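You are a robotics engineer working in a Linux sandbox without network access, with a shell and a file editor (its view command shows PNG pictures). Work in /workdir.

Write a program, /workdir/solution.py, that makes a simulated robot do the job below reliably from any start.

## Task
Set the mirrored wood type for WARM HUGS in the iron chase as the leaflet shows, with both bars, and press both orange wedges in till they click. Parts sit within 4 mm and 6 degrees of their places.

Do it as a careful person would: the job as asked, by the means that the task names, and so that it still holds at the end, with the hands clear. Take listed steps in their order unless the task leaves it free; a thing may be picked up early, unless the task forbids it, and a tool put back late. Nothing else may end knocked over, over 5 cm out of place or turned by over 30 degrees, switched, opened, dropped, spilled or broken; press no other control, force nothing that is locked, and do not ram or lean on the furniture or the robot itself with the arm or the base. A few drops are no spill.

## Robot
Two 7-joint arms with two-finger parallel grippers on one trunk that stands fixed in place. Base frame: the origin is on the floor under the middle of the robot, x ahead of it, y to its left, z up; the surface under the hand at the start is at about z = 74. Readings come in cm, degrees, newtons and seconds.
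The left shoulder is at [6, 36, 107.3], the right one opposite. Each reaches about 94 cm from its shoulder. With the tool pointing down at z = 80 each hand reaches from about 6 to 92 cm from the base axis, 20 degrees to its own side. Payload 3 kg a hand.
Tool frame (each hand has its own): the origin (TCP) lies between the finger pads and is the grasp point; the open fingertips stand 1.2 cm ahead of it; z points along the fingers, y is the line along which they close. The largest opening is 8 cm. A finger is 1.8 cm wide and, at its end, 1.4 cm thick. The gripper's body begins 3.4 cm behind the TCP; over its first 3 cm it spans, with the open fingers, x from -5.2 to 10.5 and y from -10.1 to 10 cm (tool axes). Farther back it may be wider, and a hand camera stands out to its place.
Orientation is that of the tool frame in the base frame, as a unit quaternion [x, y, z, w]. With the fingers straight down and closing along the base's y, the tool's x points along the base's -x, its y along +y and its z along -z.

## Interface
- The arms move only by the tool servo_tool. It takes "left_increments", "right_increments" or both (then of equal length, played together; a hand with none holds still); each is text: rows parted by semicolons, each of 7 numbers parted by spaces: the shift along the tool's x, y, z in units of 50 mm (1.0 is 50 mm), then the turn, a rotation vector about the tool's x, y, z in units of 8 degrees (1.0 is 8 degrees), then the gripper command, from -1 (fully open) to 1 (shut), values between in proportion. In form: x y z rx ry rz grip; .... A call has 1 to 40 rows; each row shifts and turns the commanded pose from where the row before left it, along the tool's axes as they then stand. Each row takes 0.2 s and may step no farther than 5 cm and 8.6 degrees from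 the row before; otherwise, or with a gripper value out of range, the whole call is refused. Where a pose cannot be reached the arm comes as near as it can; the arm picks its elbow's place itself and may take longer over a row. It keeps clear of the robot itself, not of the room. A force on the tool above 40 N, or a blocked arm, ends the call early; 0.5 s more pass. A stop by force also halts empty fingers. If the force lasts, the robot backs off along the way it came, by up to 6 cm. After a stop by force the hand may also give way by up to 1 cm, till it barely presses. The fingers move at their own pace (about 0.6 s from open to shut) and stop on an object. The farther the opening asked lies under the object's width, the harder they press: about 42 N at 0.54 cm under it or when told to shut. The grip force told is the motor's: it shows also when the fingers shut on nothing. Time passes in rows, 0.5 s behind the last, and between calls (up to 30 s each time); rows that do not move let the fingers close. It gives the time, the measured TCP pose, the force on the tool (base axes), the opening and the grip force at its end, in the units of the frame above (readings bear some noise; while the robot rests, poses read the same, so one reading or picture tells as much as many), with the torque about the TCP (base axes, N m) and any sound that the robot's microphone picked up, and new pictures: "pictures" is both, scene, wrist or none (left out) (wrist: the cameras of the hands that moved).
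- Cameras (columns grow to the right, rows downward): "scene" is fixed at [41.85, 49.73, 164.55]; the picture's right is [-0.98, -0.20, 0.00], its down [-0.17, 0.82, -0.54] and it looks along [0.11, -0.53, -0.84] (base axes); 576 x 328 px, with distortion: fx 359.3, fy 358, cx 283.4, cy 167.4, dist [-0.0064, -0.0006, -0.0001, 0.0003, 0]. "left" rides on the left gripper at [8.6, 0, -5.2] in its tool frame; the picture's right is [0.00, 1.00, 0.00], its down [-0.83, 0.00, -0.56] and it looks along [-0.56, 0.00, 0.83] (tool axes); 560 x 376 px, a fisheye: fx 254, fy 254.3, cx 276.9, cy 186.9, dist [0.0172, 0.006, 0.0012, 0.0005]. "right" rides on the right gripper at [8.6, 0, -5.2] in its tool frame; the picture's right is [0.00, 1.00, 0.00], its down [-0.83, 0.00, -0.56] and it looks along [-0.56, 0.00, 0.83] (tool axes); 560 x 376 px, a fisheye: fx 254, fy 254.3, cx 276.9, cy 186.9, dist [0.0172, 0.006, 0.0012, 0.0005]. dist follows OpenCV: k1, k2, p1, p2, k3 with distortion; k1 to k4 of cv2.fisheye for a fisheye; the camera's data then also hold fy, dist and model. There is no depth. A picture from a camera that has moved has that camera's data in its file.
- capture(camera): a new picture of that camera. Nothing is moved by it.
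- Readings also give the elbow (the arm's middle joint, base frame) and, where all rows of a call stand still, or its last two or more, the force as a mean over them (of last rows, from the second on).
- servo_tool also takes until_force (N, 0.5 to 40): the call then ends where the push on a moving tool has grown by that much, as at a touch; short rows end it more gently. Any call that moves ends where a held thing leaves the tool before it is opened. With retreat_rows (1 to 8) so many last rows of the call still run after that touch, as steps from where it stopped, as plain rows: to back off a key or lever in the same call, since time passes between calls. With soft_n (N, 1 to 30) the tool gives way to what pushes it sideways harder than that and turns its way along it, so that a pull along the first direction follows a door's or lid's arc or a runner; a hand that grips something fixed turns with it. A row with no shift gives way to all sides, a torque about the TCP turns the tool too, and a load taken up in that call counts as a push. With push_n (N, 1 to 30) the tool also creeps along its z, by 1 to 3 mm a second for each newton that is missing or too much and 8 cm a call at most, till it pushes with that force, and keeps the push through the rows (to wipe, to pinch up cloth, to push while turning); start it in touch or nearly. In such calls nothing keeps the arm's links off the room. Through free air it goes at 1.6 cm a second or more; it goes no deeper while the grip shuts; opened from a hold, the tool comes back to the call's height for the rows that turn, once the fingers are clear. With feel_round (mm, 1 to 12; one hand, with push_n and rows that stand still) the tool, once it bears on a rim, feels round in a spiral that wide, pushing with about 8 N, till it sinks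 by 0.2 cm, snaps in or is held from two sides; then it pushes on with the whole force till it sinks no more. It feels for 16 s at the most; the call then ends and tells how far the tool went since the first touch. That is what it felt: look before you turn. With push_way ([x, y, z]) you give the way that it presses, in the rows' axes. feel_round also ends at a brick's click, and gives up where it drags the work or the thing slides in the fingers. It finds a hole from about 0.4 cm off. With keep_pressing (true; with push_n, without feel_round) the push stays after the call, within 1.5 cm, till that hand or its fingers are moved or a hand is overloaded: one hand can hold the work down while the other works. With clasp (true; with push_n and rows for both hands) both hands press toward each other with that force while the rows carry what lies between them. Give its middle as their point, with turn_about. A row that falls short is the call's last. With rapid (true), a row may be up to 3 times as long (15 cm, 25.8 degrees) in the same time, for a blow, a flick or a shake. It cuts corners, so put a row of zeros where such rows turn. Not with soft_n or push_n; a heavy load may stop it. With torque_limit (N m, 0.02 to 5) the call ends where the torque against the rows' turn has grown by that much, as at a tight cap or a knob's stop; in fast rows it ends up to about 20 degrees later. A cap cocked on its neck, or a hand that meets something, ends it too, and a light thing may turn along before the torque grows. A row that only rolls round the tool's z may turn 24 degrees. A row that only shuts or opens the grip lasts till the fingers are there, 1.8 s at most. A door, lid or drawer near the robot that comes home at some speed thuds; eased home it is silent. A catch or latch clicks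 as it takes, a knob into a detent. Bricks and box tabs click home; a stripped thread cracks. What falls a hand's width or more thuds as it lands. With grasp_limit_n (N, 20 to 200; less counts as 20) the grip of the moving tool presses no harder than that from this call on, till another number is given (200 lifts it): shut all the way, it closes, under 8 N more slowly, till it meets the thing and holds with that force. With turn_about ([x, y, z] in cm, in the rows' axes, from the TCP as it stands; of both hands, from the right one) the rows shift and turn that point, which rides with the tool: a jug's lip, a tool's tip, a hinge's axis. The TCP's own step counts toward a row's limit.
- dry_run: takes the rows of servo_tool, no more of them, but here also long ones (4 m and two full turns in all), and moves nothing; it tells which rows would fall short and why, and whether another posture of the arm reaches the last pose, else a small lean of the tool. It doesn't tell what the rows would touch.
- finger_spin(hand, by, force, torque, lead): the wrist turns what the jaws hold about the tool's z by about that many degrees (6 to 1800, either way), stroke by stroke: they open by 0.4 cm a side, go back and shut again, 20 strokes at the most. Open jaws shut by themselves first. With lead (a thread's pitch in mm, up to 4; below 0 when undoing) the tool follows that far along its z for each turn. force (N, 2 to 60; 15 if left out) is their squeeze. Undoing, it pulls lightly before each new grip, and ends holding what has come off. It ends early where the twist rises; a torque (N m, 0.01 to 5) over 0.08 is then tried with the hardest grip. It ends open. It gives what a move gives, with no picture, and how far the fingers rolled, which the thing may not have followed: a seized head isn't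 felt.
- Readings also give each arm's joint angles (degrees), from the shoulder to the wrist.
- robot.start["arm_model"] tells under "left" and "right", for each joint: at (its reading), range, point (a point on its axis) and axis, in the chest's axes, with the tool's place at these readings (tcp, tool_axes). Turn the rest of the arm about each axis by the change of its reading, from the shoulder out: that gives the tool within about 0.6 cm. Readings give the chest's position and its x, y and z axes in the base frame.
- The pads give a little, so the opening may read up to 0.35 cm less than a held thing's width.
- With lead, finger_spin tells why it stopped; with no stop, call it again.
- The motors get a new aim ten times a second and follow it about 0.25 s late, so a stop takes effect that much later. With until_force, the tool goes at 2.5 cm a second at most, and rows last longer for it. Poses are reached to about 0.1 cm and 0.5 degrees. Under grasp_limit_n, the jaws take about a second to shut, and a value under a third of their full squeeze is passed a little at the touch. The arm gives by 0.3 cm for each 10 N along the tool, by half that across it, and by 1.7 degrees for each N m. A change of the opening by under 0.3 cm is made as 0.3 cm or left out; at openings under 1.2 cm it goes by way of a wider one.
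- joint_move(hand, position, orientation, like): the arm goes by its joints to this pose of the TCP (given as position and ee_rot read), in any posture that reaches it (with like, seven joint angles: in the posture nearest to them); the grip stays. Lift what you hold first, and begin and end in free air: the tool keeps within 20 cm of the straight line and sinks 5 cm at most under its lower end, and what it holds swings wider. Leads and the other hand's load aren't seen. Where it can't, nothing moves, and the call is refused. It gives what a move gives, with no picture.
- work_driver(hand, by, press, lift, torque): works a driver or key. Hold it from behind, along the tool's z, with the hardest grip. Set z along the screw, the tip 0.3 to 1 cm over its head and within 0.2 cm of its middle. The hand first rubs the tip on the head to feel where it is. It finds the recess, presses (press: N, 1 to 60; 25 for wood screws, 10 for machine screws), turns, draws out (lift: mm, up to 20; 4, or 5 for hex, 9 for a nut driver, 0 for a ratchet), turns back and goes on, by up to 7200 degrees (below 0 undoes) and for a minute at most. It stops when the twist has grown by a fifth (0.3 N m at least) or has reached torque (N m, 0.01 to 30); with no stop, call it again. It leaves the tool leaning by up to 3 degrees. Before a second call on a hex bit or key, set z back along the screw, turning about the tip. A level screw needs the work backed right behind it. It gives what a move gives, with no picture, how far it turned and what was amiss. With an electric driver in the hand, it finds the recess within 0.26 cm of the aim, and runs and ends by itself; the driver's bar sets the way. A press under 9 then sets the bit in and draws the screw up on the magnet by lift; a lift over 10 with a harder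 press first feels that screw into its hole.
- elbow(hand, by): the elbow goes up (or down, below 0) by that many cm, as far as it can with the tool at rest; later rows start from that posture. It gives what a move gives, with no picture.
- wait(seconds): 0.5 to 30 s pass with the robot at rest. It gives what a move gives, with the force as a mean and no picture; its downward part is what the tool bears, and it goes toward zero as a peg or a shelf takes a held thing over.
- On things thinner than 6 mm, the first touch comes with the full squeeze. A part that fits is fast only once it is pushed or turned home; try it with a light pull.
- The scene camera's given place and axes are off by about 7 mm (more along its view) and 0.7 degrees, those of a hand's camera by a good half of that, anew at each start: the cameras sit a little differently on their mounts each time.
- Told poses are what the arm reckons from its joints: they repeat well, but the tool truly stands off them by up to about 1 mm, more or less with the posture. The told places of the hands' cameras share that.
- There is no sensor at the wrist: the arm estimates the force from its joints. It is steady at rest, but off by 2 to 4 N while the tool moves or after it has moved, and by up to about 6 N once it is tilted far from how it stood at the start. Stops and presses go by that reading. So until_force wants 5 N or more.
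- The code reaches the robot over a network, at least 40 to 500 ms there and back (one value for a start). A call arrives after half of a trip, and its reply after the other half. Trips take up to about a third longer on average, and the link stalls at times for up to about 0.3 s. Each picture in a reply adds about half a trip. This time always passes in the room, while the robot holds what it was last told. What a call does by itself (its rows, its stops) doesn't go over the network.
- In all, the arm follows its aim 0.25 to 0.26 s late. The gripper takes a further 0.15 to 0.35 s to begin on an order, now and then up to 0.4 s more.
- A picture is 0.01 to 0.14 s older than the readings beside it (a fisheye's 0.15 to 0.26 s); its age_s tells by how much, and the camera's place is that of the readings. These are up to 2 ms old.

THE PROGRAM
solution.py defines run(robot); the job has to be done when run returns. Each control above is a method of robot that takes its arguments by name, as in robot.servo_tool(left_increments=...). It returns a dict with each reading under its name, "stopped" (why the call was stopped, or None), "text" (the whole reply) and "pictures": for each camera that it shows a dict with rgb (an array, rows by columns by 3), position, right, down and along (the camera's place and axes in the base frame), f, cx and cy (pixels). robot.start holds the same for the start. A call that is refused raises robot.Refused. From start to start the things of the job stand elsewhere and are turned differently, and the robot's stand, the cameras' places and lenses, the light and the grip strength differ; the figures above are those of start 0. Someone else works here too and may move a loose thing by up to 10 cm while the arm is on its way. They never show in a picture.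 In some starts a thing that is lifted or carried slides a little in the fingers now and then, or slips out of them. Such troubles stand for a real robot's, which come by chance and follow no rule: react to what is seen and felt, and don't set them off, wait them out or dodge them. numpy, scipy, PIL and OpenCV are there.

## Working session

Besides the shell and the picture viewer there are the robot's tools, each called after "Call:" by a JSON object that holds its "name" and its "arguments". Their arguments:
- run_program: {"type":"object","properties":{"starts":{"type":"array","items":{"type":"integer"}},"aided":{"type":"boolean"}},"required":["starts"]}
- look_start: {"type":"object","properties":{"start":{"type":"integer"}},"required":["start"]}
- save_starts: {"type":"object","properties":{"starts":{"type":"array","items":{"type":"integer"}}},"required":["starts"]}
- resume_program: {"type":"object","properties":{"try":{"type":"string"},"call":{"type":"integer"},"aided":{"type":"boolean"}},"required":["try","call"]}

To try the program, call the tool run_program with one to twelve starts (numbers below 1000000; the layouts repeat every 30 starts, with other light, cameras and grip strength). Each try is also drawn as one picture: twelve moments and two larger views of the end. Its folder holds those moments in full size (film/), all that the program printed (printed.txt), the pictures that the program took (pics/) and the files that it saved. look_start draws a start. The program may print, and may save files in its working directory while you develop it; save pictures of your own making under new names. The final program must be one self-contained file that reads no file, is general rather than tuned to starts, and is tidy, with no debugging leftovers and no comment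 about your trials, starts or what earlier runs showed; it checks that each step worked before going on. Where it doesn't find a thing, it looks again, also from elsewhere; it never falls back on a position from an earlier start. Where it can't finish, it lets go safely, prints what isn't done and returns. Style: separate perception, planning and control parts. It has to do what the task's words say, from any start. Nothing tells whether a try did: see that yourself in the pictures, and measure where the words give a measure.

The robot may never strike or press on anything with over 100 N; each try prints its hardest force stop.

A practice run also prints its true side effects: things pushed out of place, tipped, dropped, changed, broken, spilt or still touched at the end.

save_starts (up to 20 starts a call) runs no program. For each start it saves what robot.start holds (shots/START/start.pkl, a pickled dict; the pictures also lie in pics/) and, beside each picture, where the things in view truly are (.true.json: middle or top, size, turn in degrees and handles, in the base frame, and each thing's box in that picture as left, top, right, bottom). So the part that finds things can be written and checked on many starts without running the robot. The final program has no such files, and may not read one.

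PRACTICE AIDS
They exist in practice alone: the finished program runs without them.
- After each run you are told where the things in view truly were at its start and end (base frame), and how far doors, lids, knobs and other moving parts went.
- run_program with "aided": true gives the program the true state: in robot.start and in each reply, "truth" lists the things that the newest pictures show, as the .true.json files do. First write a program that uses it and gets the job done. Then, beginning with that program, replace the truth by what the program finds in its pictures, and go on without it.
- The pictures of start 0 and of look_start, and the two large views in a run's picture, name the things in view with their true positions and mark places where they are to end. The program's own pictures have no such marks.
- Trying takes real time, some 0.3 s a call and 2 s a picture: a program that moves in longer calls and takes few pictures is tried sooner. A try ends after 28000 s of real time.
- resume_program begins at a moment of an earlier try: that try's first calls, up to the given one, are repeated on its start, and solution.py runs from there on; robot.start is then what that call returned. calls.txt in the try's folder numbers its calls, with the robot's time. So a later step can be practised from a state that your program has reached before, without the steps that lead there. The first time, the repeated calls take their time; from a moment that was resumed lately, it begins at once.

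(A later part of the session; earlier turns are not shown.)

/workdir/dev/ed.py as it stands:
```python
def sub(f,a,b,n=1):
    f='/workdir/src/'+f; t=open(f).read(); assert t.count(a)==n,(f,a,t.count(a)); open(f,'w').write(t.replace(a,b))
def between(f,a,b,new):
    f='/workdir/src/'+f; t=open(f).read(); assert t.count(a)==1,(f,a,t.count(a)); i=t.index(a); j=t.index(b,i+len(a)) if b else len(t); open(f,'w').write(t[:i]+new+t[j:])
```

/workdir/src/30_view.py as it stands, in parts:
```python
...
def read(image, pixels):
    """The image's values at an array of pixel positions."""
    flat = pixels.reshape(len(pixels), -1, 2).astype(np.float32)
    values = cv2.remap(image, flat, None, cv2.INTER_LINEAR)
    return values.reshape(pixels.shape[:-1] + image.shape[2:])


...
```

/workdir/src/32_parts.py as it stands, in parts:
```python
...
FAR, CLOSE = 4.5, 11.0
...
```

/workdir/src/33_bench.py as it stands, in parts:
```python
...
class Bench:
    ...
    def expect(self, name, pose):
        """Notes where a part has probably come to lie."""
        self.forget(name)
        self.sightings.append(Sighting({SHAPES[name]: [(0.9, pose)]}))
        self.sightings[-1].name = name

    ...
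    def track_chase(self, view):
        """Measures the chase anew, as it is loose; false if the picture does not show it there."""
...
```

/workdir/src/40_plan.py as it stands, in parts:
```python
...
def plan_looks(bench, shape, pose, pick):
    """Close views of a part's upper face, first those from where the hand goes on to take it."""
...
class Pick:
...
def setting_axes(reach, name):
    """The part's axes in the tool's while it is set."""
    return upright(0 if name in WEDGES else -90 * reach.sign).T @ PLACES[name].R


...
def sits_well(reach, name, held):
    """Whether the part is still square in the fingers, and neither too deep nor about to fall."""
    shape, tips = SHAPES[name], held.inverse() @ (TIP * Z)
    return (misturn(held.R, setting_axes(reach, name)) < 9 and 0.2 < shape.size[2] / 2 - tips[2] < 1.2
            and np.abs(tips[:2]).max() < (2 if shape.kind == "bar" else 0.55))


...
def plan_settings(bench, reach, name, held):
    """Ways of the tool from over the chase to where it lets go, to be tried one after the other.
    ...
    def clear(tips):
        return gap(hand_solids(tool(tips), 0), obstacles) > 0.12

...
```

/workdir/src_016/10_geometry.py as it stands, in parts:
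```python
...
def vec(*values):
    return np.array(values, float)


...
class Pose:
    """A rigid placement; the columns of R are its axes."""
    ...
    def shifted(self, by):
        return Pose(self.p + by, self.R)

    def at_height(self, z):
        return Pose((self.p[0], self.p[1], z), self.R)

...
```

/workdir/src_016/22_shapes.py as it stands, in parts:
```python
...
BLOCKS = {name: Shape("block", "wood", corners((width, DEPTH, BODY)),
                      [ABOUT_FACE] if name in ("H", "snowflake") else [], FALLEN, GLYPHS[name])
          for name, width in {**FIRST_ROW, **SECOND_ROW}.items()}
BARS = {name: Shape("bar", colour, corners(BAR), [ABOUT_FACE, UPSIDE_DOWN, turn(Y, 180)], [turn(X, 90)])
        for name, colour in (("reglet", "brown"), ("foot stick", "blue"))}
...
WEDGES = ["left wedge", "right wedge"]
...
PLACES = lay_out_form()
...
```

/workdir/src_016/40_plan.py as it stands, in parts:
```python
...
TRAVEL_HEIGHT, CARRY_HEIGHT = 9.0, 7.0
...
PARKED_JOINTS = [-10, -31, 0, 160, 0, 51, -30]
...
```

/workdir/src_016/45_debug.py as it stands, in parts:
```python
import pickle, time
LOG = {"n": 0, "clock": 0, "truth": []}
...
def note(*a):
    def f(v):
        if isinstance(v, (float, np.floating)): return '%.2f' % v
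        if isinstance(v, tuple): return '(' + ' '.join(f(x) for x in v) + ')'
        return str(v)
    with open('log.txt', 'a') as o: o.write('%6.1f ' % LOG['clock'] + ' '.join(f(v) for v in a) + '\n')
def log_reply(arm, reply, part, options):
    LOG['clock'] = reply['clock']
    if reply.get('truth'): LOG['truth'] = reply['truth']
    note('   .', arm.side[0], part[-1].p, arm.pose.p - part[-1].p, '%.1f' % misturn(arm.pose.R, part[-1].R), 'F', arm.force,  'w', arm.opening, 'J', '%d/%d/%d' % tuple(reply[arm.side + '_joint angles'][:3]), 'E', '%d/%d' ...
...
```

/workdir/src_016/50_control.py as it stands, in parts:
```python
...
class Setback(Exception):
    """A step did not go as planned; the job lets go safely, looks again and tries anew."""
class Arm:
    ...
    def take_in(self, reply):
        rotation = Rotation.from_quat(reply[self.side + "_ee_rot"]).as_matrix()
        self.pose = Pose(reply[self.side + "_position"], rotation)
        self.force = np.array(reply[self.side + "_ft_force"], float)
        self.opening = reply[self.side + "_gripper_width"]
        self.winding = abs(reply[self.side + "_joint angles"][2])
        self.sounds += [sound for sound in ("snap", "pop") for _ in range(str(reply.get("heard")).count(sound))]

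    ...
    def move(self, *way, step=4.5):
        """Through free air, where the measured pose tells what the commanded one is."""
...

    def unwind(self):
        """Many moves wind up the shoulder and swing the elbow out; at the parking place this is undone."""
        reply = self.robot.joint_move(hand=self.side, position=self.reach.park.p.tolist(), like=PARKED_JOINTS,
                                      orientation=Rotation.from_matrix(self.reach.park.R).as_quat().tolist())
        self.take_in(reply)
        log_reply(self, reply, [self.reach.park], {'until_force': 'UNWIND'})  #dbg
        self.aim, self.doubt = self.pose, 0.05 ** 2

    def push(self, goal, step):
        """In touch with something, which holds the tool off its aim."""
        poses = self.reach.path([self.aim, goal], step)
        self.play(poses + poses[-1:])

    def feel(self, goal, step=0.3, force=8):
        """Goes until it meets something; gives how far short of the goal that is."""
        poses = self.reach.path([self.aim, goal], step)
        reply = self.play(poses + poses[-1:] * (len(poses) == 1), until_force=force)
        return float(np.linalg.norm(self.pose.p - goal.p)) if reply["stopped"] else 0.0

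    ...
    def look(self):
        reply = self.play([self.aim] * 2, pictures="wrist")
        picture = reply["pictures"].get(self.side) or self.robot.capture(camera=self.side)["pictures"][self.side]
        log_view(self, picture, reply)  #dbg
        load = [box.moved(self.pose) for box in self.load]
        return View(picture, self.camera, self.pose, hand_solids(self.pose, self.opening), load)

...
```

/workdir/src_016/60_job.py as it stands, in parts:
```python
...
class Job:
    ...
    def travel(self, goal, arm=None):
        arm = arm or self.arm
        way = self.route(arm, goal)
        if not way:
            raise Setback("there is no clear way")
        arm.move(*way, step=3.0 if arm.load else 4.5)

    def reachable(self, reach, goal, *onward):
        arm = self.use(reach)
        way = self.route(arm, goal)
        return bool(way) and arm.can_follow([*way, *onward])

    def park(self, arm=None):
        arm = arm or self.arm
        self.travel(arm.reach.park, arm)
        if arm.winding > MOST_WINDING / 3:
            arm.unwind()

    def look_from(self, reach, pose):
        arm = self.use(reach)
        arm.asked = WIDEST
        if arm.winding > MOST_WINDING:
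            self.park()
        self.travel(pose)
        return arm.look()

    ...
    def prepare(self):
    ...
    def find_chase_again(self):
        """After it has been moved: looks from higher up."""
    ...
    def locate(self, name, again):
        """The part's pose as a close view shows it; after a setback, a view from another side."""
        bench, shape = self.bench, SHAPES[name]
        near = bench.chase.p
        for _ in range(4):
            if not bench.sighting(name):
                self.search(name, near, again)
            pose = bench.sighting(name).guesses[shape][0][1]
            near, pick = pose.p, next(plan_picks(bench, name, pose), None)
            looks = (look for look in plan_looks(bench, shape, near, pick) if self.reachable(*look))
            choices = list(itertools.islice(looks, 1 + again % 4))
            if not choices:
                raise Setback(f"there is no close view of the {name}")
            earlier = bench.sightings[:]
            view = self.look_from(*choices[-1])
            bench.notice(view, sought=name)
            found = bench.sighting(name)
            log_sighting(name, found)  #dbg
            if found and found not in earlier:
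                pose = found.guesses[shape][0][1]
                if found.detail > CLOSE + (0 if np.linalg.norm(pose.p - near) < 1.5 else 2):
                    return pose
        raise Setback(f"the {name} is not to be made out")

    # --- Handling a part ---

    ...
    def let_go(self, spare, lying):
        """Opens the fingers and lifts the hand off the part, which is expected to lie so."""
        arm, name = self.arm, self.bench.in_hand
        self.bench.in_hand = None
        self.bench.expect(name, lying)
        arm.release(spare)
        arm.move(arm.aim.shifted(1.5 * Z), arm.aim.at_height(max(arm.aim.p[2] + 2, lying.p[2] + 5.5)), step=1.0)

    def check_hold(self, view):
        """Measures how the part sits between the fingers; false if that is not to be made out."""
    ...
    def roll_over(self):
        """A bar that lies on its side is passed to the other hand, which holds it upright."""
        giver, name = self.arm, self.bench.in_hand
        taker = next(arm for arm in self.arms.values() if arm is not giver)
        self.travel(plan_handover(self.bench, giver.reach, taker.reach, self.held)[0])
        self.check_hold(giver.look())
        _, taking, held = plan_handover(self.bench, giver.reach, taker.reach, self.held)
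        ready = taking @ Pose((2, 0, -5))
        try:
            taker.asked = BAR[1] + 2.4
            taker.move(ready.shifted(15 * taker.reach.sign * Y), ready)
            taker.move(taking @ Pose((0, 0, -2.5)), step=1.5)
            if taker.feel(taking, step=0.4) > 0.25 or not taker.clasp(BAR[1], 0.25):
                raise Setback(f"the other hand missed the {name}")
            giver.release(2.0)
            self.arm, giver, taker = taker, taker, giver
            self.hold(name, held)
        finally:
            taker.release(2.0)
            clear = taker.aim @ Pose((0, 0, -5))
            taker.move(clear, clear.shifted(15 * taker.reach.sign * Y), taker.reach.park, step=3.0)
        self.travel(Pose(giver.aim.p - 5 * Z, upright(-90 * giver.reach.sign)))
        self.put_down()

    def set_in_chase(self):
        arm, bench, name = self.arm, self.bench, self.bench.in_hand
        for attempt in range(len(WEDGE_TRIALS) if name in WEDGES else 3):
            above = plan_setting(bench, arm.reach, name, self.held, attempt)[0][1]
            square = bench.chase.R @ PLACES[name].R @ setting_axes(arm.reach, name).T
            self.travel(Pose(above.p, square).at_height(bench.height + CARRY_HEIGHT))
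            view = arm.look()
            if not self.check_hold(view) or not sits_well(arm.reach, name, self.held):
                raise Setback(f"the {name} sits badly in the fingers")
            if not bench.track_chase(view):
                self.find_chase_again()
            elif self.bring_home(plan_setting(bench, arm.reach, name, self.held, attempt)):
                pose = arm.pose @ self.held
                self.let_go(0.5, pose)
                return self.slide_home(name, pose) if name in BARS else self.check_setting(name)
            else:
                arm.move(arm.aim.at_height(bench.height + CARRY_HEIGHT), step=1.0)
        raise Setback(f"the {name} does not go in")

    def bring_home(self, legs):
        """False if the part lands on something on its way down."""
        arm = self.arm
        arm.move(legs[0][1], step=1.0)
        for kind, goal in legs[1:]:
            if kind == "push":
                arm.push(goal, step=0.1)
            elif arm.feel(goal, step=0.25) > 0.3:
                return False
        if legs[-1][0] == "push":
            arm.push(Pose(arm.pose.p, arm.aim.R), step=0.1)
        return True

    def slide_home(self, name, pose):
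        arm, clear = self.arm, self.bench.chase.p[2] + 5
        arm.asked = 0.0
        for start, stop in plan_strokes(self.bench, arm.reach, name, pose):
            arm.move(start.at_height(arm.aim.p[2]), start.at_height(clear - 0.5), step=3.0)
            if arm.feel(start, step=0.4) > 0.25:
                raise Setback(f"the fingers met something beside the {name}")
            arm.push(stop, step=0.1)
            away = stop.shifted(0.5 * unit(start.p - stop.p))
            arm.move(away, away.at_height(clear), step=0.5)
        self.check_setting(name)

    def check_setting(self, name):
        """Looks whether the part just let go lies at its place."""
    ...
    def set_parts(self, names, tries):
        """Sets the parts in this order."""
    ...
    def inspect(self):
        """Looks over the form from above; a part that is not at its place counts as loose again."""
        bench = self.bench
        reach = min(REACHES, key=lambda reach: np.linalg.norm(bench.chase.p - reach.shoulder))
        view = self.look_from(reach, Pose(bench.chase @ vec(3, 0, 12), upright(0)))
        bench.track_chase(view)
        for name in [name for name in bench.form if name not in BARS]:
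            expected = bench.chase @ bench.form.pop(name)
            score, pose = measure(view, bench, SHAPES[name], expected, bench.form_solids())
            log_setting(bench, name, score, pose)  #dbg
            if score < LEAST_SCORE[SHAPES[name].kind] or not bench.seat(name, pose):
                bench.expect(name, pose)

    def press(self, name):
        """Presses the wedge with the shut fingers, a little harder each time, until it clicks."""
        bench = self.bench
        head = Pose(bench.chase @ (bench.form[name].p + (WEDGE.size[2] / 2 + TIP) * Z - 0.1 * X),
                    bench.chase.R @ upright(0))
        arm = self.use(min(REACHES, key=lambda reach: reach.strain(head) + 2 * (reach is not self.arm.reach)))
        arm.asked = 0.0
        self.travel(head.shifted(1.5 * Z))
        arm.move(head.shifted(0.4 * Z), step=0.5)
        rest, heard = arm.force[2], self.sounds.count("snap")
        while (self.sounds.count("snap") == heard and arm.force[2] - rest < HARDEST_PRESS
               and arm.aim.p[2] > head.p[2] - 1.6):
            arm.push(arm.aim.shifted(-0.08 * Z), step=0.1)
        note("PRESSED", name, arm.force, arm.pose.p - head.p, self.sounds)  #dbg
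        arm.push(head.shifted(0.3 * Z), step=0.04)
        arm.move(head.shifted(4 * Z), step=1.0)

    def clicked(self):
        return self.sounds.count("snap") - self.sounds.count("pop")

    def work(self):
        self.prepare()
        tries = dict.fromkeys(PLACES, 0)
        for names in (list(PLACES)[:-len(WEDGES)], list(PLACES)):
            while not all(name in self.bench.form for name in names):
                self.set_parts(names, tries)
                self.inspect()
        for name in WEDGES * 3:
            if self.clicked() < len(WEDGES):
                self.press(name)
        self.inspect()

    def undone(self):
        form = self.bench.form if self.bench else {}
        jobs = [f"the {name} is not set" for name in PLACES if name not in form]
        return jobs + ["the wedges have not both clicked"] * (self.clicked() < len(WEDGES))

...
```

```bash
cd /workdir && python - <<'EOF'
exec(open('/workdir/dev/ed.py').read())
between('50_control.py','    def unwind(self):','    def push(','''    def swing_to_park(self):
        """Many moves wind up the shoulder; a move by the joints undoes that.  False if it is refused."""
        park = self.reach.park
        try:
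            reply = self.robot.joint_move(hand=self.side, position=park.p.tolist(), like=PARKED_JOINTS,
                                          orientation=Rotation.from_matrix(park.R).as_quat().tolist())
        except self.robot.Refused as refusal:
            note("REFUSED", refusal)  #dbg
            return False
        self.take_in(reply)
        log_reply(self, reply, [park], {'until_force': 'UNWIND'})  #dbg
        self.aim, self.doubt = self.pose, 0.05 ** 2
        return np.linalg.norm(self.pose.p - park.p) < 2

''')
sub('50_control.py','except self.robot.Refused as refusal:\n            note("REFUSED", refusal)  #dbg','except self.robot.Refused:\n            note("REFUSED", sys.exc_info()[1])  #dbg')
sub('45_debug.py','import pickle, time','import pickle, sys, time')
between('60_job.py','    def park(self','    def look_from(','''    def park(self, arm=None):
        """Goes up and back from the leaflet before it swings aside."""
        arm = arm or self.arm
        x, y, z = arm.aim.p
        self.travel(Pose((min(x, self.bench.board.pose.p[0] + 5), y, max(z, self.bench.height + 16)), arm.aim.R), arm)
        if not arm.swing_to_park():
            self.travel(arm.reach.park, arm)

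''')
sub('60_job.py','''            taker.move(clear, clear.shifted(15 * taker.reach.sign * Y), taker.reach.park, step=3.0)
''','''            taker.move(clear, clear.shifted(15 * taker.reach.sign * Y), step=3.0)
            self.park(taker)
''')
sub('60_job.py','''            looks = (look for look in plan_looks(bench, shape, near, pick) if self.reachable(*look))
''','''            looks = (look for look in plan_looks(bench, shape, pose, pick) if self.reachable(*look))
''')
sub('60_job.py','''                if found.detail > CLOSE + (0 if np.linalg.norm(pose.p - near) < 1.5 else 2):
                    return pose
''','''                if found.detail > CLOSE + (0 if np.linalg.norm(pose.p - near) < 1.5 else 2):
                    return pose
            else:
                again += 1
''')
between('60_job.py','    def set_in_chase(','    def slide_home(','''    def set_in_chase(self):
        arm, bench, name = self.arm, self.bench, self.bench.in_hand
        for _ in range(3):
            above = next(plan_settings(bench, arm.reach, name, self.held))[0][1]
            square = bench.chase.R @ PLACES[name].R @ setting_axes(arm.reach, name).T
            self.travel(Pose(above.p, square).at_height(bench.height + CARRY_HEIGHT))
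            view = arm.look()
            if not self.check_hold(view) or not sits_well(arm.reach, name, self.held):
                raise Setback(f"the {name} sits badly in the fingers")
            if not bench.track_chase(view):
                self.find_chase_again()
            elif any(map(self.bring_home, plan_settings(bench, arm.reach, name, self.held))):
                pose = arm.pose @ self.held
                self.let_go(0.5, pose)
                return self.slide_home(name, pose) if name in BARS else self.check_setting(name)
        raise Setback(f"the {name} does not go in")

    def bring_home(self, legs):
        """False if the part lands on something on its way down; it is then lifted off again."""
        arm, above = self.arm, legs[0][1]
        arm.move(above, step=1.0)
        for kind, goal in legs[1:]:
            if kind == "push":
                arm.push(goal, step=0.1)
            elif arm.feel(goal, step=0.25) > 0.3:
                arm.move(arm.aim.at_height(above.p[2]), step=0.5)
                return False
        if legs[-1][0] == "push":
            arm.push(Pose(arm.pose.p - self.bench.chase.R @ vec(0.05, 0.06, 0), arm.aim.R), step=0.1)
        return True

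''')
sub('60_job.py','''        """Looks over the form from above; a part that is not at its place counts as loose again."""''','''        """Looks over the type from above; a block that is not at its place counts as loose again."""''')
sub('60_job.py','for name in [name for name in bench.form if name not in BARS]:','for name in [name for name in bench.form if name in BLOCKS]:')
sub('60_job.py','''        """Presses the wedge with the shut fingers, a little harder each time, until it clicks."""''','''        """Presses the wedge with the shut fingers, a little harder each time; true if it clicks."""''')
sub('60_job.py','''        arm.move(head.shifted(4 * Z), step=1.0)
''','''        arm.move(head.shifted(4 * Z), step=1.0)
        return self.sounds.count("snap") > heard
''')
between('60_job.py','    def work(self):','    def undone(','''    def complete(self, names, tries):
        while not all(name in self.bench.form for name in names):
            self.set_parts(names, tries)
            self.inspect()

    def work(self):
        self.prepare()
        tries = dict.fromkeys(PLACES, 0)
        self.complete(list(PLACES)[:-len(WEDGES)], tries)
        for _ in range(3):
            self.complete(list(PLACES), tries)
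            silent = [name for name in WEDGES if self.clicked() < len(WEDGES) and not self.press(name)]
            if self.clicked() >= len(WEDGES):
                break
            for name in silent:
                self.bench.expect(name, self.bench.chase @ self.bench.form[name])
        self.inspect()

''')
EOF
python dev/build.py
```

```text
2154 lines
```

Call:
{"name": "run_program", "arguments": {"starts": [33,34,36,38,40,42,43,44,45,47,48,49], "aided": true}}

```text
start 33: the program ran to its end; ended at 985 s after 656 calls; force stops 0; side effects: none; picture: runs/017_start33/film.png
truly, at the start (base frame, cm): letter w block middle [72.5, -15.6, 75.8], turned 43.0 degrees; letter a block middle [82.0, 32.8, 75.2], turned 140.0 degrees; letter r block middle [47.8, -22.3, 75.8], turned 110.0 degrees; letter m block middle [54.6, 37.8, 75.8], turned 73.0 degrees; heart block middle [68.3, 36.6, 75.8], turned -71.0 degrees; brown reglet bar middle [50.5, 25.9, 75.4], turned -131.0 degrees; fir block middle [64.9, -31.7, 75.8], turned -175.0 degrees; letter h block middle [78.2, 38.6, 75.8], turned 103.0 degrees; letter u block middle [76.7, 15.7, 75.8], turned -91.0 degrees; letter g block middle [71.5, 20.3, 75.8], turned 109.0 degrees; letter s block middle [76.7, -22.0, 75.8], turned 174.0 degrees; snowflake block middle [44.9, 16.0, 75.8], turned -121.0 degrees; blue foot stick middle [47.7, -6.4, 75.4], turned -107.0 degrees; orange quoin wedge middle [59.8, 37.1, 75.3], turned -131.0 degrees; orange quoin wedge middle [64.9, -23.7, 75.3], turned -124.0 degrees; iron chase middle [65.3, 3.0, 75.4], turned -90.0 degrees
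truly, at the end (base frame, cm): letter w block middle [69.2, -2.7, 76.2], turned -90.0 degrees; letter a block middle [69.2, 0.9, 76.2], turned -90.0 degrees; letter r block middle [69.2, 3.7, 76.2], turned -90.0 degrees; letter m block middle [69.2, 6.8, 76.2], turned -90.0 degrees; heart block middle [69.2, 9.7, 76.2], turned -90.0 degrees; brown reglet bar middle [66.8, 3.0, 75.8], turned -90.0 degrees; fir block middle [64.4, -3.7, 76.2], turned -90.0 degrees; letter h block middle [64.4, -1.2, 76.2], turned 90.0 degrees; letter u block middle [64.4, 1.5, 76.2], turned -90.0 degrees; letter g block middle [64.4, 4.1, 76.2], turned -90.0 degrees; letter s block middle [64.4, 6.5, 76.2], turned -90.0 degrees; snowflake block middle [64.4, 9.2, 76.2], turned -90.0 degrees; blue foot stick middle [62.0, 2.9, 75.8], turned -90.0 degrees; orange quoin wedge middle [60.5, 7.2, 76.0], turned 88.0 degrees; orange quoin wedge middle [60.5, -1.2, 76.0], turned 89.0 degrees
M: stopped in row 3 (left hand): the held thing left the tool; the commanded pose is now the measured one
W: stopped in row 4 (right hand): the held thing left the tool; the commanded pose is now the measured one
reglet: stopped in row 8 (left hand): the held thing left the tool; the commanded pose is now the measured one
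H: stopped in row 3 (left hand): the held thing left the tool; the commanded pose is now the measured one
right wedge: stopped in row 4 (right hand): the held thing left the tool; the commanded pose is now the measured one
The form is set and locked.

start 34: the program ran to its end; ended at 956 s after 540 calls; force stops 0; side effects: none; picture: runs/017_start34/film.png
truly, at the start (base frame, cm): letter w block middle [74.6, -29.0, 75.6], turned 139.0 degrees; letter a block middle [76.2, 31.5, 75.2], turned 100.0 degrees; letter r block middle [60.1, -20.5, 75.8], turned 88.0 degrees; letter m block middle [49.5, 35.3, 75.8], turned 26.0 degrees; heart block middle [71.9, 14.9, 75.8], turned -22.0 degrees; brown reglet bar middle [43.4, 14.9, 75.4], turned -170.0 degrees; fir block middle [51.3, -27.2, 75.8], turned 146.0 degrees; letter h block middle [64.3, 39.5, 75.7], turned -17.0 degrees; letter u block middle [70.0, -12.5, 75.8], turned -174.0 degrees; letter g block middle [64.5, 28.6, 75.8], turned 114.0 degrees; letter s block middle [62.1, -27.2, 75.8], turned -37.0 degrees; snowflake block middle [42.0, 24.5, 75.8], turned 147.0 degrees; blue foot stick middle [41.4, -19.1, 75.4], turned -102.0 degrees; orange quoin wedge middle [45.6, 10.5, 75.3], turned -165.0 degrees; orange quoin wedge middle [56.4, -29.3, 75.3], turned -25.0 degrees; iron chase middle [60.3, 3.0, 75.4], turned -90.0 degrees
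truly, at the end (base frame, cm): letter w block middle [64.2, -2.6, 76.2], turned -90.0 degrees; letter a block middle [64.2, 0.9, 76.2], turned -90.0 degrees; letter r block middle [64.2, 3.7, 76.2], turned -90.0 degrees; letter m block middle [64.2, 6.8, 76.2], turned -90.0 degrees; heart block middle [64.2, 9.7, 76.2], turned -90.0 degrees; brown reglet bar middle [61.8, 3.1, 75.8], turned -90.0 degrees; fir block middle [59.3, -3.6, 76.2], turned -90.0 degrees; letter h block middle [59.4, -1.1, 76.2], turned -90.0 degrees; letter u block middle [59.3, 1.6, 76.2], turned -90.0 degrees; letter g block middle [59.4, 4.2, 76.2], turned -90.0 degrees; letter s block middle [59.4, 6.6, 76.2], turned -90.0 degrees; snowflake block middle [59.4, 9.2, 76.2], turned 90.0 degrees; blue foot stick middle [56.9, 2.9, 75.8], turned -90.0 degrees; orange quoin wedge middle [55.5, 7.2, 76.0], turned 90.0 degrees; orange quoin wedge middle [55.5, -1.2, 76.0], turned 91.0 degrees
left wedge: stopped in row 8 (left hand): the held thing left the tool; the commanded pose is now the measured one
The form is set and locked.

start 36: the program ran to its end; ended at 1033 s after 590 calls; force stops 0; side effects: none; picture: runs/017_start36/film.png
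truly, at the start (base frame, cm): letter w block middle [71.7, -12.3, 75.8], turned 100.0 degrees; letter a block middle [71.0, 27.4, 75.8], turned -119.0 degrees; letter r block middle [44.1, -33.6, 75.8], turned 32.0 degrees; letter m block middle [42.2, 29.5, 75.8], turned -46.0 degrees; heart block middle [70.7, 21.4, 75.8], turned -148.0 degrees; brown reglet bar middle [42.0, 2.2, 75.4], turned 152.0 degrees; fir block middle [45.3, -22.4, 75.8], turned 137.0 degrees; letter h block middle [38.0, 16.2, 75.7], turned 56.0 degrees; letter u block middle [66.3, -17.0, 75.8], turned -180.0 degrees; letter g block middle [71.1, 8.0, 75.8], turned 42.0 degrees; letter s block middle [62.3, -17.6, 75.8], turned 164.0 degrees; snowflake block middle [48.0, 20.3, 75.8], turned -21.0 degrees; blue foot stick middle [53.9, 12.0, 75.4], turned -5.0 degrees; orange quoin wedge middle [50.3, 30.3, 75.3], turned -154.0 degrees; orange quoin wedge middle [42.1, -15.6, 75.3], turned -63.0 degrees; iron chase middle [60.3, -2.0, 75.4], turned -90.0 degrees
truly, at the end (base frame, cm): letter w block middle [64.2, -7.5, 76.2], turned -90.0 degrees; letter a block middle [64.2, -4.0, 76.2], turned -90.0 degrees; letter r block middle [64.2, -1.2, 76.2], turned -90.0 degrees; letter m block middle [64.2, 1.9, 76.2], turned -90.0 degrees; heart block middle [64.2, 4.8, 76.2], turned -90.0 degrees; brown reglet bar middle [61.8, -1.9, 75.8], turned 90.0 degrees; fir block middle [59.4, -8.6, 76.2], turned -90.0 degrees; letter h block middle [59.4, -6.1, 76.2], turned 90.0 degrees; letter u block middle [59.4, -3.4, 76.2], turned -90.0 degrees; letter g block middle [59.4, -0.7, 76.2], turned -90.0 degrees; letter s block middle [59.4, 1.7, 76.2], turned -90.0 degrees; snowflake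 block middle [59.4, 4.3, 76.2], turned -90.0 degrees; blue foot stick middle [57.0, -1.9, 75.8], turned -90.0 degrees; orange quoin wedge middle [55.5, 2.3, 76.0], turned -91.0 degrees; orange quoin wedge middle [55.5, -6.1, 76.0], turned 91.0 degrees
W: stopped in row 3 (right hand): the held thing left the tool; the commanded pose is now the measured one
left wedge: the left wedge is not at its place yet
The form is set and locked.

start 38: the program ran to its end; ended at 837 s after 535 calls; force stops 0; side effects: none; picture: runs/017_start38/film.png
truly, at the start (base frame, cm): letter w block middle [79.3, -24.7, 75.6], turned 29.0 degrees; letter a block middle [74.9, 38.6, 75.8], turned 64.0 degrees; letter r block middle [54.7, -3.5, 75.8], turned 160.0 degrees; letter m block middle [50.1, 17.7, 75.8], turned 119.0 degrees; heart block middle [68.9, 19.9, 75.8], turned 94.0 degrees; brown reglet bar middle [47.2, 35.9, 75.4], turned 100.0 degrees; fir block middle [42.8, -14.7, 75.7], turned 134.0 degrees; letter h block middle [54.4, 11.4, 75.8], turned 94.0 degrees; letter u block middle [75.7, 13.1, 75.8], turned -108.0 degrees; letter g block middle [66.4, 39.0, 75.8], turned -83.0 degrees; letter s block middle [68.7, -17.7, 75.8], turned -144.0 degrees; snowflake block middle [64.5, 27.4, 75.8], turned 145.0 degrees; blue foot stick middle [55.2, -19.7, 75.4], turned -161.0 degrees; orange quoin wedge middle [78.7, 43.3, 75.2], turned -16.0 degrees; orange quoin wedge middle [54.0, 7.0, 75.3], turned -150.0 degrees; green project board middle [60.8, 8.0, 74.3], turned -90.0 degrees
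truly, at the end (base frame, cm): letter w block middle [69.4, 2.4, 76.2], turned -89.0 degrees; letter a block middle [69.4, 5.9, 76.2], turned -89.0 degrees; letter r block middle [69.4, 8.7, 76.2], turned -89.0 degrees; letter m block middle [69.3, 11.8, 76.2], turned -89.0 degrees; heart block middle [69.3, 14.7, 76.2], turned -89.0 degrees; brown reglet bar middle [67.0, 8.0, 75.8], turned 91.0 degrees; fir block middle [64.7, 1.2, 76.2], turned -89.0 degrees; letter h block middle [64.6, 3.8, 76.2], turned 91.0 degrees; letter u block middle [64.6, 6.5, 76.2], turned -89.0 degrees; letter g block middle [64.5, 9.1, 76.2], turned -89.0 degrees; letter s block middle [64.5, 11.5, 76.2], turned -89.0 degrees; snowflake block middle [64.5, 14.2, 76.2], turned 91.0 degrees; blue foot stick middle [62.2, 7.9, 75.8], turned -89.0 degrees; orange quoin wedge middle [60.7, 12.1, 76.0], turned 90.0 degrees; orange quoin wedge middle [60.8, 3.7, 76.0], turned 91.0 degrees
W: stopped in row 3 (right hand): the held thing left the tool; the commanded pose is now the measured one
The form is set and locked.

start 40: the program ran to its end; ended at 802 s after 519 calls; force stops 0; side effects: none; picture: runs/017_start40/film.png
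truly, at the start (base frame, cm): letter w block middle [64.8, -17.8, 75.8], turned -128.0 degrees; letter a block middle [67.7, 31.6, 75.8], turned -109.0 degrees; letter r block middle [37.5, -18.5, 75.6], turned 178.0 degrees; letter m block middle [60.2, 34.7, 75.6], turned -55.0 degrees; heart block middle [71.5, 9.3, 75.8], turned 172.0 degrees; brown reglet bar middle [51.2, 12.1, 75.4], turned -171.0 degrees; fir block middle [58.9, -34.2, 75.8], turned -141.0 degrees; letter h block middle [53.4, 33.4, 75.8], turned -124.0 degrees; letter u block middle [70.6, 1.8, 75.8], turned 112.0 degrees; letter g block middle [74.7, 31.7, 75.5], turned -102.0 degrees; letter s block middle [74.4, -26.8, 75.6], turned 71.0 degrees; snowflake block middle [45.4, 25.0, 75.8], turned 132.0 degrees; blue foot stick middle [49.6, -33.8, 75.4], turned -97.0 degrees; orange quoin wedge middle [47.8, -8.8, 75.3], turned 168.0 degrees; orange quoin wedge middle [50.0, -19.7, 75.3], turned 84.0 degrees; letterpress leaflet middle [87.7, -11.8, 87.3], turned -89.0 degrees
truly, at the end (base frame, cm): letter w block middle [64.2, -7.5, 76.2], turned -91.0 degrees; letter a block middle [64.3, -4.0, 76.2], turned -91.0 degrees; letter r block middle [64.3, -1.2, 76.2], turned -91.0 degrees; letter m block middle [64.4, 1.9, 76.2], turned -91.0 degrees; heart block middle [64.4, 4.8, 76.2], turned -91.0 degrees; brown reglet bar middle [61.9, -1.9, 75.8], turned -91.0 degrees; fir block middle [59.4, -8.5, 76.2], turned -91.0 degrees; letter h block middle [59.4, -6.0, 76.2], turned -91.0 degrees; letter u block middle [59.5, -3.3, 76.2], turned -91.0 degrees; letter g block middle [59.5, -0.7, 76.2], turned -91.0 degrees; letter s block middle [59.6, 1.7, 76.2], turned -91.0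 degrees; snowflake block middle [59.6, 4.4, 76.2], turned 89.0 degrees; blue foot stick middle [57.1, -1.8, 75.8], turned -91.0 degrees; orange quoin wedge middle [55.7, 2.5, 76.0], turned 88.0 degrees; orange quoin wedge middle [55.6, -5.9, 76.0], turned 88.0 degrees
reglet: the fingers met something at the reglet
The form is set and locked.

start 42: the program ran to its end; ended at 963 s after 518 calls; force stops 0; side effects: none; picture: runs/017_start42/film.png
truly, at the start (base frame, cm): letter w block middle [66.1, 1.7, 75.8], turned 59.0 degrees; letter a block middle [63.5, 17.5, 75.8], turned -179.0 degrees; letter r block middle [33.5, -20.4, 75.8], turned -28.0 degrees; letter m block middle [50.1, 25.5, 75.8], turned 152.0 degrees; heart block middle [67.3, 22.7, 75.8], turned 166.0 degrees; brown reglet bar middle [41.7, 14.4, 75.4], turned -88.0 degrees; fir block middle [41.8, -29.3, 75.8], turned 37.0 degrees; letter h block middle [53.3, 16.7, 75.8], turned 127.0 degrees; letter u block middle [69.4, -24.9, 75.5], turned 153.0 degrees; letter g block middle [66.7, -8.6, 75.8], turned 106.0 degrees; letter s block middle [65.7, -19.1, 75.8], turned 124.0 degrees; snowflake block middle [67.8, 38.0, 75.8], turned 5.0 degrees; blue foot stick middle [47.7, -18.0, 75.4], turned 5.0 degrees; orange quoin wedge middle [32.8, 16.3, 75.1], turned 50.0 degrees; orange quoin wedge middle [49.4, -26.0, 75.3], turned -110.0 degrees; iron chase middle [55.3, 3.0, 75.4], turned -90.0 degrees
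truly, at the end (base frame, cm): letter w block middle [59.2, -2.6, 76.2], turned -90.0 degrees; letter a block middle [59.2, 0.9, 76.2], turned -90.0 degrees; letter r block middle [59.2, 3.7, 76.2], turned -90.0 degrees; letter m block middle [59.2, 6.8, 76.2], turned -90.0 degrees; heart block middle [59.2, 9.7, 76.2], turned -90.0 degrees; brown reglet bar middle [56.8, 3.1, 75.8], turned -90.0 degrees; fir block middle [54.4, -3.7, 76.2], turned -90.0 degrees; letter h block middle [54.4, -1.1, 76.2], turned 90.0 degrees; letter u block middle [54.4, 1.6, 76.2], turned -90.0 degrees; letter g block middle [54.4, 4.2, 76.2], turned -90.0 degrees; letter s block middle [54.4, 6.6, 76.2], turned -90.0 degrees; snowflake block middle [54.4, 9.2, 76.2], turned -90.0 degrees; blue foot stick middle [52.0, 3.0, 75.8], turned 90.0 degrees; orange quoin wedge middle [50.5, -1.2, 76.0], turned 91.0 degrees; orange quoin wedge middle [50.5, 7.2, 76.0], turned 91.0 degrees
The form is set and locked.

start 43: the program ran to its end; ended at 1021 s after 637 calls; force stops 0; side effects: none; picture: runs/017_start43/film.png
truly, at the start (base frame, cm): letter w block middle [67.2, -16.8, 75.8], turned -55.0 degrees; letter a block middle [71.1, 18.2, 75.8], turned 53.0 degrees; letter r block middle [59.4, -14.4, 75.8], turned 2.0 degrees; letter m block middle [45.5, 23.2, 75.8], turned -179.0 degrees; heart block middle [76.7, 24.2, 75.8], turned -177.0 degrees; brown reglet bar middle [60.9, 24.4, 75.4], turned 0.0 degrees; fir block middle [44.8, -18.1, 75.8], turned 93.0 degrees; letter h block middle [57.6, 32.2, 75.8], turned 85.0 degrees; letter u block middle [77.2, 1.9, 75.8], turned -10.0 degrees; letter g block middle [75.5, 10.9, 75.8],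 turned 100.0 degrees; letter s block middle [77.3, -25.9, 75.8], turned 25.0 degrees; snowflake block middle [62.6, 38.5, 75.8], turned -103.0 degrees; blue foot stick middle [49.0, 1.1, 75.4], turned -23.0 degrees; orange quoin wedge middle [61.6, 15.5, 75.3], turned 159.0 degrees; orange quoin wedge middle [43.5, -6.9, 75.3], turned 138.0 degrees; green project board middle [60.8, 3.0, 74.3], turned -90.0 degrees
truly, at the end (base frame, cm): letter w block middle [69.2, -2.6, 76.2], turned -90.0 degrees; letter a block middle [69.2, 0.9, 76.2], turned -90.0 degrees; letter r block middle [69.2, 3.7, 76.2], turned -90.0 degrees; letter m block middle [69.3, 6.8, 76.2], turned -90.0 degrees; heart block middle [69.3, 9.7, 76.2], turned -90.0 degrees; brown reglet bar middle [66.8, 3.0, 75.8], turned -90.0 degrees; fir block middle [64.4, -3.6, 76.2], turned -90.0 degrees; letter h block middle [64.4, -1.1, 76.2], turned 90.0 degrees; letter u block middle [64.4, 1.6, 76.2], turned -90.0 degrees; letter g block middle [64.4, 4.2, 76.2], turned -90.0 degrees; letter s block middle [64.5, 6.6, 76.2], turned -90.0 degrees; snowflake block middle [64.5, 9.2, 76.2], turned -90.0 degrees; blue foot stick middle [62.0, 3.1, 75.8], turned -90.0 degrees; orange quoin wedge middle [60.6, 7.2, 76.0], turned 91.0 degrees; orange quoin wedge middle [60.6, -1.1, 76.0], turned 89.0 degrees
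reglet: stopped in row 12 (left hand): the held thing left the tool; the commanded pose is now the measured one
foot stick: stopped in row 3 (left hand): the held thing left the tool; the commanded pose is now the measured one
The form is set and locked.

start 44: the program ran to its end; ended at 872 s after 556 calls; force stops 0; side effects: none; picture: runs/017_start44/film.png
truly, at the start (base frame, cm): letter w block middle [66.2, -5.9, 75.8], turned -163.0 degrees; letter a block middle [69.5, 34.9, 75.5], turned -77.0 degrees; letter r block middle [55.8, -28.7, 75.6], turned 54.0 degrees; letter m block middle [32.3, 23.7, 75.6], turned -170.0 degrees; heart block middle [65.4, 6.8, 75.8], turned -29.0 degrees; brown reglet bar middle [45.9, 11.0, 75.4], turned 94.0 degrees; fir block middle [48.9, -22.6, 75.8], turned -163.0 degrees; letter h block middle [64.1, 43.9, 75.8], turned 7.0 degrees; letter u block middle [59.6, -22.6, 75.8], turned 32.0 degrees; letter g block middle [58.9, 38.2, 75.8], turned 126.0 degrees; letter s block middle [59.3, -13.2, 75.8], turned -88.0 degrees; snowflake block middle [48.3, -5.9, 75.8], turned -111.0 degrees; blue foot stick middle [36.0, -4.4, 75.4], turned -74.0 degrees; orange quoin wedge middle [44.6, 42.9, 75.3], turned -151.0 degrees; orange quoin wedge middle [65.3, -26.7, 75.3], turned 31.0 degrees; green project board middle [50.8, 8.0, 74.3], turned -90.0 degrees
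truly, at the end (base frame, cm): letter w block middle [59.2, 2.4, 76.2], turned -90.0 degrees; letter a block middle [59.2, 6.0, 76.2], turned -90.0 degrees; letter r block middle [59.2, 8.8, 76.2], turned -90.0 degrees; letter m block middle [59.2, 11.9, 76.2], turned -90.0 degrees; heart block middle [59.2, 14.8, 76.2], turned -90.0 degrees; brown reglet bar middle [56.8, 8.1, 75.8], turned 90.0 degrees; fir block middle [54.4, 1.4, 76.2], turned -90.0 degrees; letter h block middle [54.4, 3.9, 76.2], turned -90.0 degrees; letter u block middle [54.4, 6.6, 76.2], turned -90.0 degrees; letter g block middle [54.4, 9.2, 76.2], turned -90.0 degrees; letter s block middle [54.4, 11.6, 76.2], turned -90.0 degrees; snowflake block middle [54.4, 14.3, 76.2], turned -90.0 degrees; blue foot stick middle [52.0, 8.1, 75.8], turned -90.0 degrees; orange quoin wedge middle [50.6, 12.3, 76.0], turned 90.0 degrees; orange quoin wedge middle [50.6, 3.9, 76.0], turned 90.0 degrees; green project board middle [50.8, 8.0, 74.3], turned -90.0 degrees
The form is set and locked.

start 45: the program ran to its end; ended at 766 s after 495 calls; force stops 0; side effects: none; picture: runs/017_start45/film.png
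truly, at the start (base frame, cm): letter w block middle [59.2, -8.2, 75.8], turned -104.0 degrees; letter a block middle [62.6, 40.9, 75.8], turned -137.0 degrees; letter r block middle [54.0, -24.2, 75.8], turned 42.0 degrees; letter m block middle [43.0, 10.6, 75.8], turned -34.0 degrees; heart block middle [66.3, 1.1, 75.8], turned 33.0 degrees; brown reglet bar middle [36.3, 22.1, 75.4], turned 49.0 degrees; fir block middle [48.6, -9.5, 75.8], turned 13.0 degrees; letter h block middle [48.0, 30.2, 75.8], turned -178.0 degrees; letter u block middle [66.6, 18.2, 75.8], turned -42.0 degrees; letter g block middle [64.7, 32.2, 75.8], turned -94.0 degrees; letter s block middle [77.2, -24.5, 75.2], turned 127.0 degrees; snowflake block middle [35.9, -1.2, 75.8], turned 162.0 degrees; blue foot stick middle [42.8, -20.7, 75.4], turned -128.0 degrees; orange quoin wedge middle [44.7, 38.7, 75.3], turned 8.0 degrees; orange quoin wedge middle [33.8, -8.0, 75.3], turned 139.0 degrees; iron chase middle [55.3, 8.0, 75.4], turned -90.0 degrees
truly, at the end (base frame, cm): letter w block middle [59.2, 2.4, 76.2], turned -90.0 degrees; letter a block middle [59.2, 5.9, 76.2], turned -90.0 degrees; letter r block middle [59.2, 8.7, 76.2], turned -90.0 degrees; letter m block middle [59.2, 11.8, 76.2], turned -90.0 degrees; heart block middle [59.2, 14.7, 76.2], turned -90.0 degrees; brown reglet bar middle [56.8, 8.0, 75.8], turned 90.0 degrees; fir block middle [54.4, 1.3, 76.2], turned -90.0 degrees; letter h block middle [54.4, 3.9, 76.2], turned 90.0 degrees; letter u block middle [54.4, 6.6, 76.2], turned -90.0 degrees; letter g block middle [54.4, 9.2, 76.2], turned -90.0 degrees; letter s block middle [54.4, 11.6, 76.2], turned -90.0 degrees; snowflake block middle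 [54.4, 14.2, 76.2], turned 90.0 degrees; blue foot stick middle [52.0, 8.0, 75.8], turned -90.0 degrees; orange quoin wedge middle [50.5, 12.2, 76.0], turned 91.0 degrees; orange quoin wedge middle [50.5, 3.8, 76.0], turned 90.0 degrees; green project board middle [50.8, 8.0, 74.3], turned -90.0 degrees
The form is set and locked.

start 47: the program ran to its end; ended at 882 s after 515 calls; force stops 0; side effects: none; picture: runs/017_start47/film.png
truly, at the start (base frame, cm): letter w block middle [81.7, -20.6, 75.2], turned 94.0 degrees; letter a block middle [65.6, 30.4, 75.8], turned 145.0 degrees; letter r block middle [47.6, -33.4, 75.7], turned -124.0 degrees; letter m block middle [41.4, 32.9, 75.8], turned 24.0 degrees; heart block middle [66.5, -4.1, 75.8], turned -142.0 degrees; brown reglet bar middle [39.2, 11.0, 75.4], turned -169.0 degrees; fir block middle [54.1, -30.3, 75.8], turned 30.0 degrees; letter h block middle [36.3, 22.6, 75.8], turned -73.0 degrees; letter u block middle [66.6, 2.8, 75.8], turned -12.0 degrees; letter g block middle [65.6, 15.0, 75.8], turned 21.0 degrees; letter s block middle [60.1, -26.5, 75.8], turned -176.0 degrees; snowflake block middle [45.4, 20.0, 75.8], turned -49.0 degrees; blue foot stick middle [40.4, -20.7, 75.4], turned -1.0 degrees; orange quoin wedge middle [35.4, 27.6, 75.3], turned 134.0 degrees; orange quoin wedge middle [34.0, 3.5, 75.3], turned 84.0 degrees; letterpress leaflet middle [82.6, 7.8, 87.3], turned -87.0 degrees
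truly, at the end (base frame, cm): letter w block middle [59.2, -2.6, 76.2], turned -90.0 degrees; letter a block middle [59.2, 0.9, 76.2], turned -90.0 degrees; letter r block middle [59.2, 3.8, 76.2], turned -90.0 degrees; letter m block middle [59.2, 6.9, 76.2], turned -90.0 degrees; heart block middle [59.2, 9.8, 76.2], turned -90.0 degrees; brown reglet bar middle [56.8, 3.0, 75.8], turned -90.0 degrees; fir block middle [54.4, -3.6, 76.2], turned -90.0 degrees; letter h block middle [54.4, -1.1, 76.2], turned -90.0 degrees; letter u block middle [54.4, 1.6, 76.2], turned -90.0 degrees; letter g block middle [54.4, 4.2, 76.2], turned -90.0 degrees; letter s block middle [54.4, 6.6, 76.2], turned -90.0 degrees; snowflake block middle [54.4, 9.2, 76.2], turned -90.0 degrees; blue foot stick middle [52.0, 3.0, 75.8], turned -90.0 degrees; orange quoin wedge middle [50.5, 7.3, 76.0], turned 90.0 degrees; orange quoin wedge middle [50.5, -1.1, 76.0], turned 89.0 degrees
W: stopped in row 4 (right hand): the held thing left the tool; the commanded pose is now the measured one
The form is set and locked.

start 48: the program ran to its end; ended at 826 s after 498 calls; force stops 0; side effects: none; picture: runs/017_start48/film.png
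truly, at the start (base frame, cm): letter w block middle [76.9, -15.5, 75.2], turned 146.0 degrees; letter a block middle [60.5, 36.3, 75.8], turned -129.0 degrees; letter r block middle [36.2, -0.5, 75.8], turned -118.0 degrees; letter m block middle [49.9, 28.4, 75.8], turned -44.0 degrees; heart block middle [69.6, 36.5, 75.5], turned -31.0 degrees; brown reglet bar middle [42.8, 17.4, 75.4], turned 79.0 degrees; fir block middle [53.0, -10.5, 75.8], turned 177.0 degrees; letter h block middle [47.1, 38.2, 75.8], turned -102.0 degrees; letter u block middle [60.2, -10.0, 75.8], turned -61.0 degrees; letter g block middle [63.2, 24.1, 75.8], turned 164.0 degrees; letter s block middle [65.1, -25.6, 75.8], turned -52.0 degrees; snowflake block middle [35.0, 31.5, 75.8], turned -122.0 degrees; blue foot stick middle [40.8, -3.5, 75.4], turned -88.0 degrees; orange quoin wedge middle [37.1, 17.0, 75.3], turned -146.0 degrees; orange quoin wedge middle [47.3, -20.1, 75.3], turned -92.0 degrees; iron chase middle [55.3, 8.0, 75.4], turned -90.0 degrees
truly, at the end (base frame, cm): letter w block middle [59.3, 2.4, 76.2], turned -90.0 degrees; letter a block middle [59.3, 5.9, 76.2], turned -90.0 degrees; letter r block middle [59.3, 8.7, 76.2], turned -90.0 degrees; letter m block middle [59.3, 11.8, 76.2], turned -90.0 degrees; heart block middle [59.3, 14.7, 76.2], turned -90.0 degrees; brown reglet bar middle [56.9, 8.0, 75.8], turned 90.0 degrees; fir block middle [54.4, 1.4, 76.2], turned -90.0 degrees; letter h block middle [54.4, 3.9, 76.2], turned -90.0 degrees; letter u block middle [54.5, 6.6, 76.2], turned -90.0 degrees; letter g block middle [54.4, 9.2, 76.2], turned -90.0 degrees; letter s block middle [54.4, 11.6, 76.2], turned -90.0 degrees; snowflake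 block middle [54.5, 14.3, 76.2], turned -90.0 degrees; blue foot stick middle [52.0, 8.1, 75.8], turned -90.0 degrees; orange quoin wedge middle [50.7, 12.3, 76.0], turned 89.0 degrees; orange quoin wedge middle [50.6, 3.9, 76.0], turned 89.0 degrees; green project board middle [50.8, 8.0, 74.3], turned -90.0 degrees
The form is set and locked.

start 49: the program ran to its end; ended at 915 s after 549 calls; force stops 0; side effects: none; picture: runs/017_start49/film.png
truly, at the start (base frame, cm): letter w block middle [73.1, -19.3, 75.8], turned -62.0 degrees; letter a block middle [67.9, 34.8, 75.8], turned -78.0 degrees; letter r block middle [61.7, -31.1, 75.8], turned 34.0 degrees; letter m block middle [58.5, 24.4, 75.8], turned 53.0 degrees; heart block middle [76.9, 3.7, 75.8], turned 156.0 degrees; brown reglet bar middle [48.1, 15.3, 75.4], turned 112.0 degrees; fir block middle [46.6, -13.8, 75.8], turned 62.0 degrees; letter h block middle [47.6, 32.4, 75.8], turned -171.0 degrees; letter u block middle [87.4, -22.5, 75.2], turned 140.0 degrees; letter g block middle [72.6, 21.5, 75.8], turned 36.0 degrees; letter s block middle [74.7, -13.8, 75.8], turned -96.0 degrees; snowflake block middle [61.0, 18.3, 75.8], turned -161.0 degrees; blue foot stick middle [48.9, -4.2, 75.4], turned 50.0 degrees; orange quoin wedge middle [57.8, 30.4, 75.3], turned -55.0 degrees; orange quoin wedge middle [55.2, -26.1, 75.3], turned 90.0 degrees; iron chase middle [65.3, 3.0, 75.4], turned -90.0 degrees
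truly, at the end (base frame, cm): letter w block middle [69.2, -2.6, 76.2], turned -90.0 degrees; letter a block middle [69.2, 0.9, 76.2], turned -90.0 degrees; letter r block middle [69.2, 3.7, 76.2], turned -90.0 degrees; letter m block middle [69.2, 6.8, 76.2], turned -90.0 degrees; heart block middle [69.2, 9.7, 76.2], turned -90.0 degrees; brown reglet bar middle [66.8, 3.1, 75.8], turned 90.0 degrees; fir block middle [64.4, -3.6, 76.2], turned -90.0 degrees; letter h block middle [64.4, -1.1, 76.2], turned 90.0 degrees; letter u block middle [64.4, 1.6, 76.2], turned -90.0 degrees; letter g block middle [64.4, 4.2, 76.2], turned -90.0 degrees; letter s block middle [64.4, 6.6, 76.2], turned -90.0 degrees; snowflake block middle [64.4, 9.2, 76.2], turned -90.0 degrees; blue foot stick middle [62.0, 2.9, 75.8], turned 90.0 degrees; orange quoin wedge middle [60.5, 7.2, 76.0], turned 90.0 degrees; orange quoin wedge middle [60.5, -1.2, 76.0], turned 91.0 degrees
W: the W sits badly in the fingers
The form is set and locked.
```

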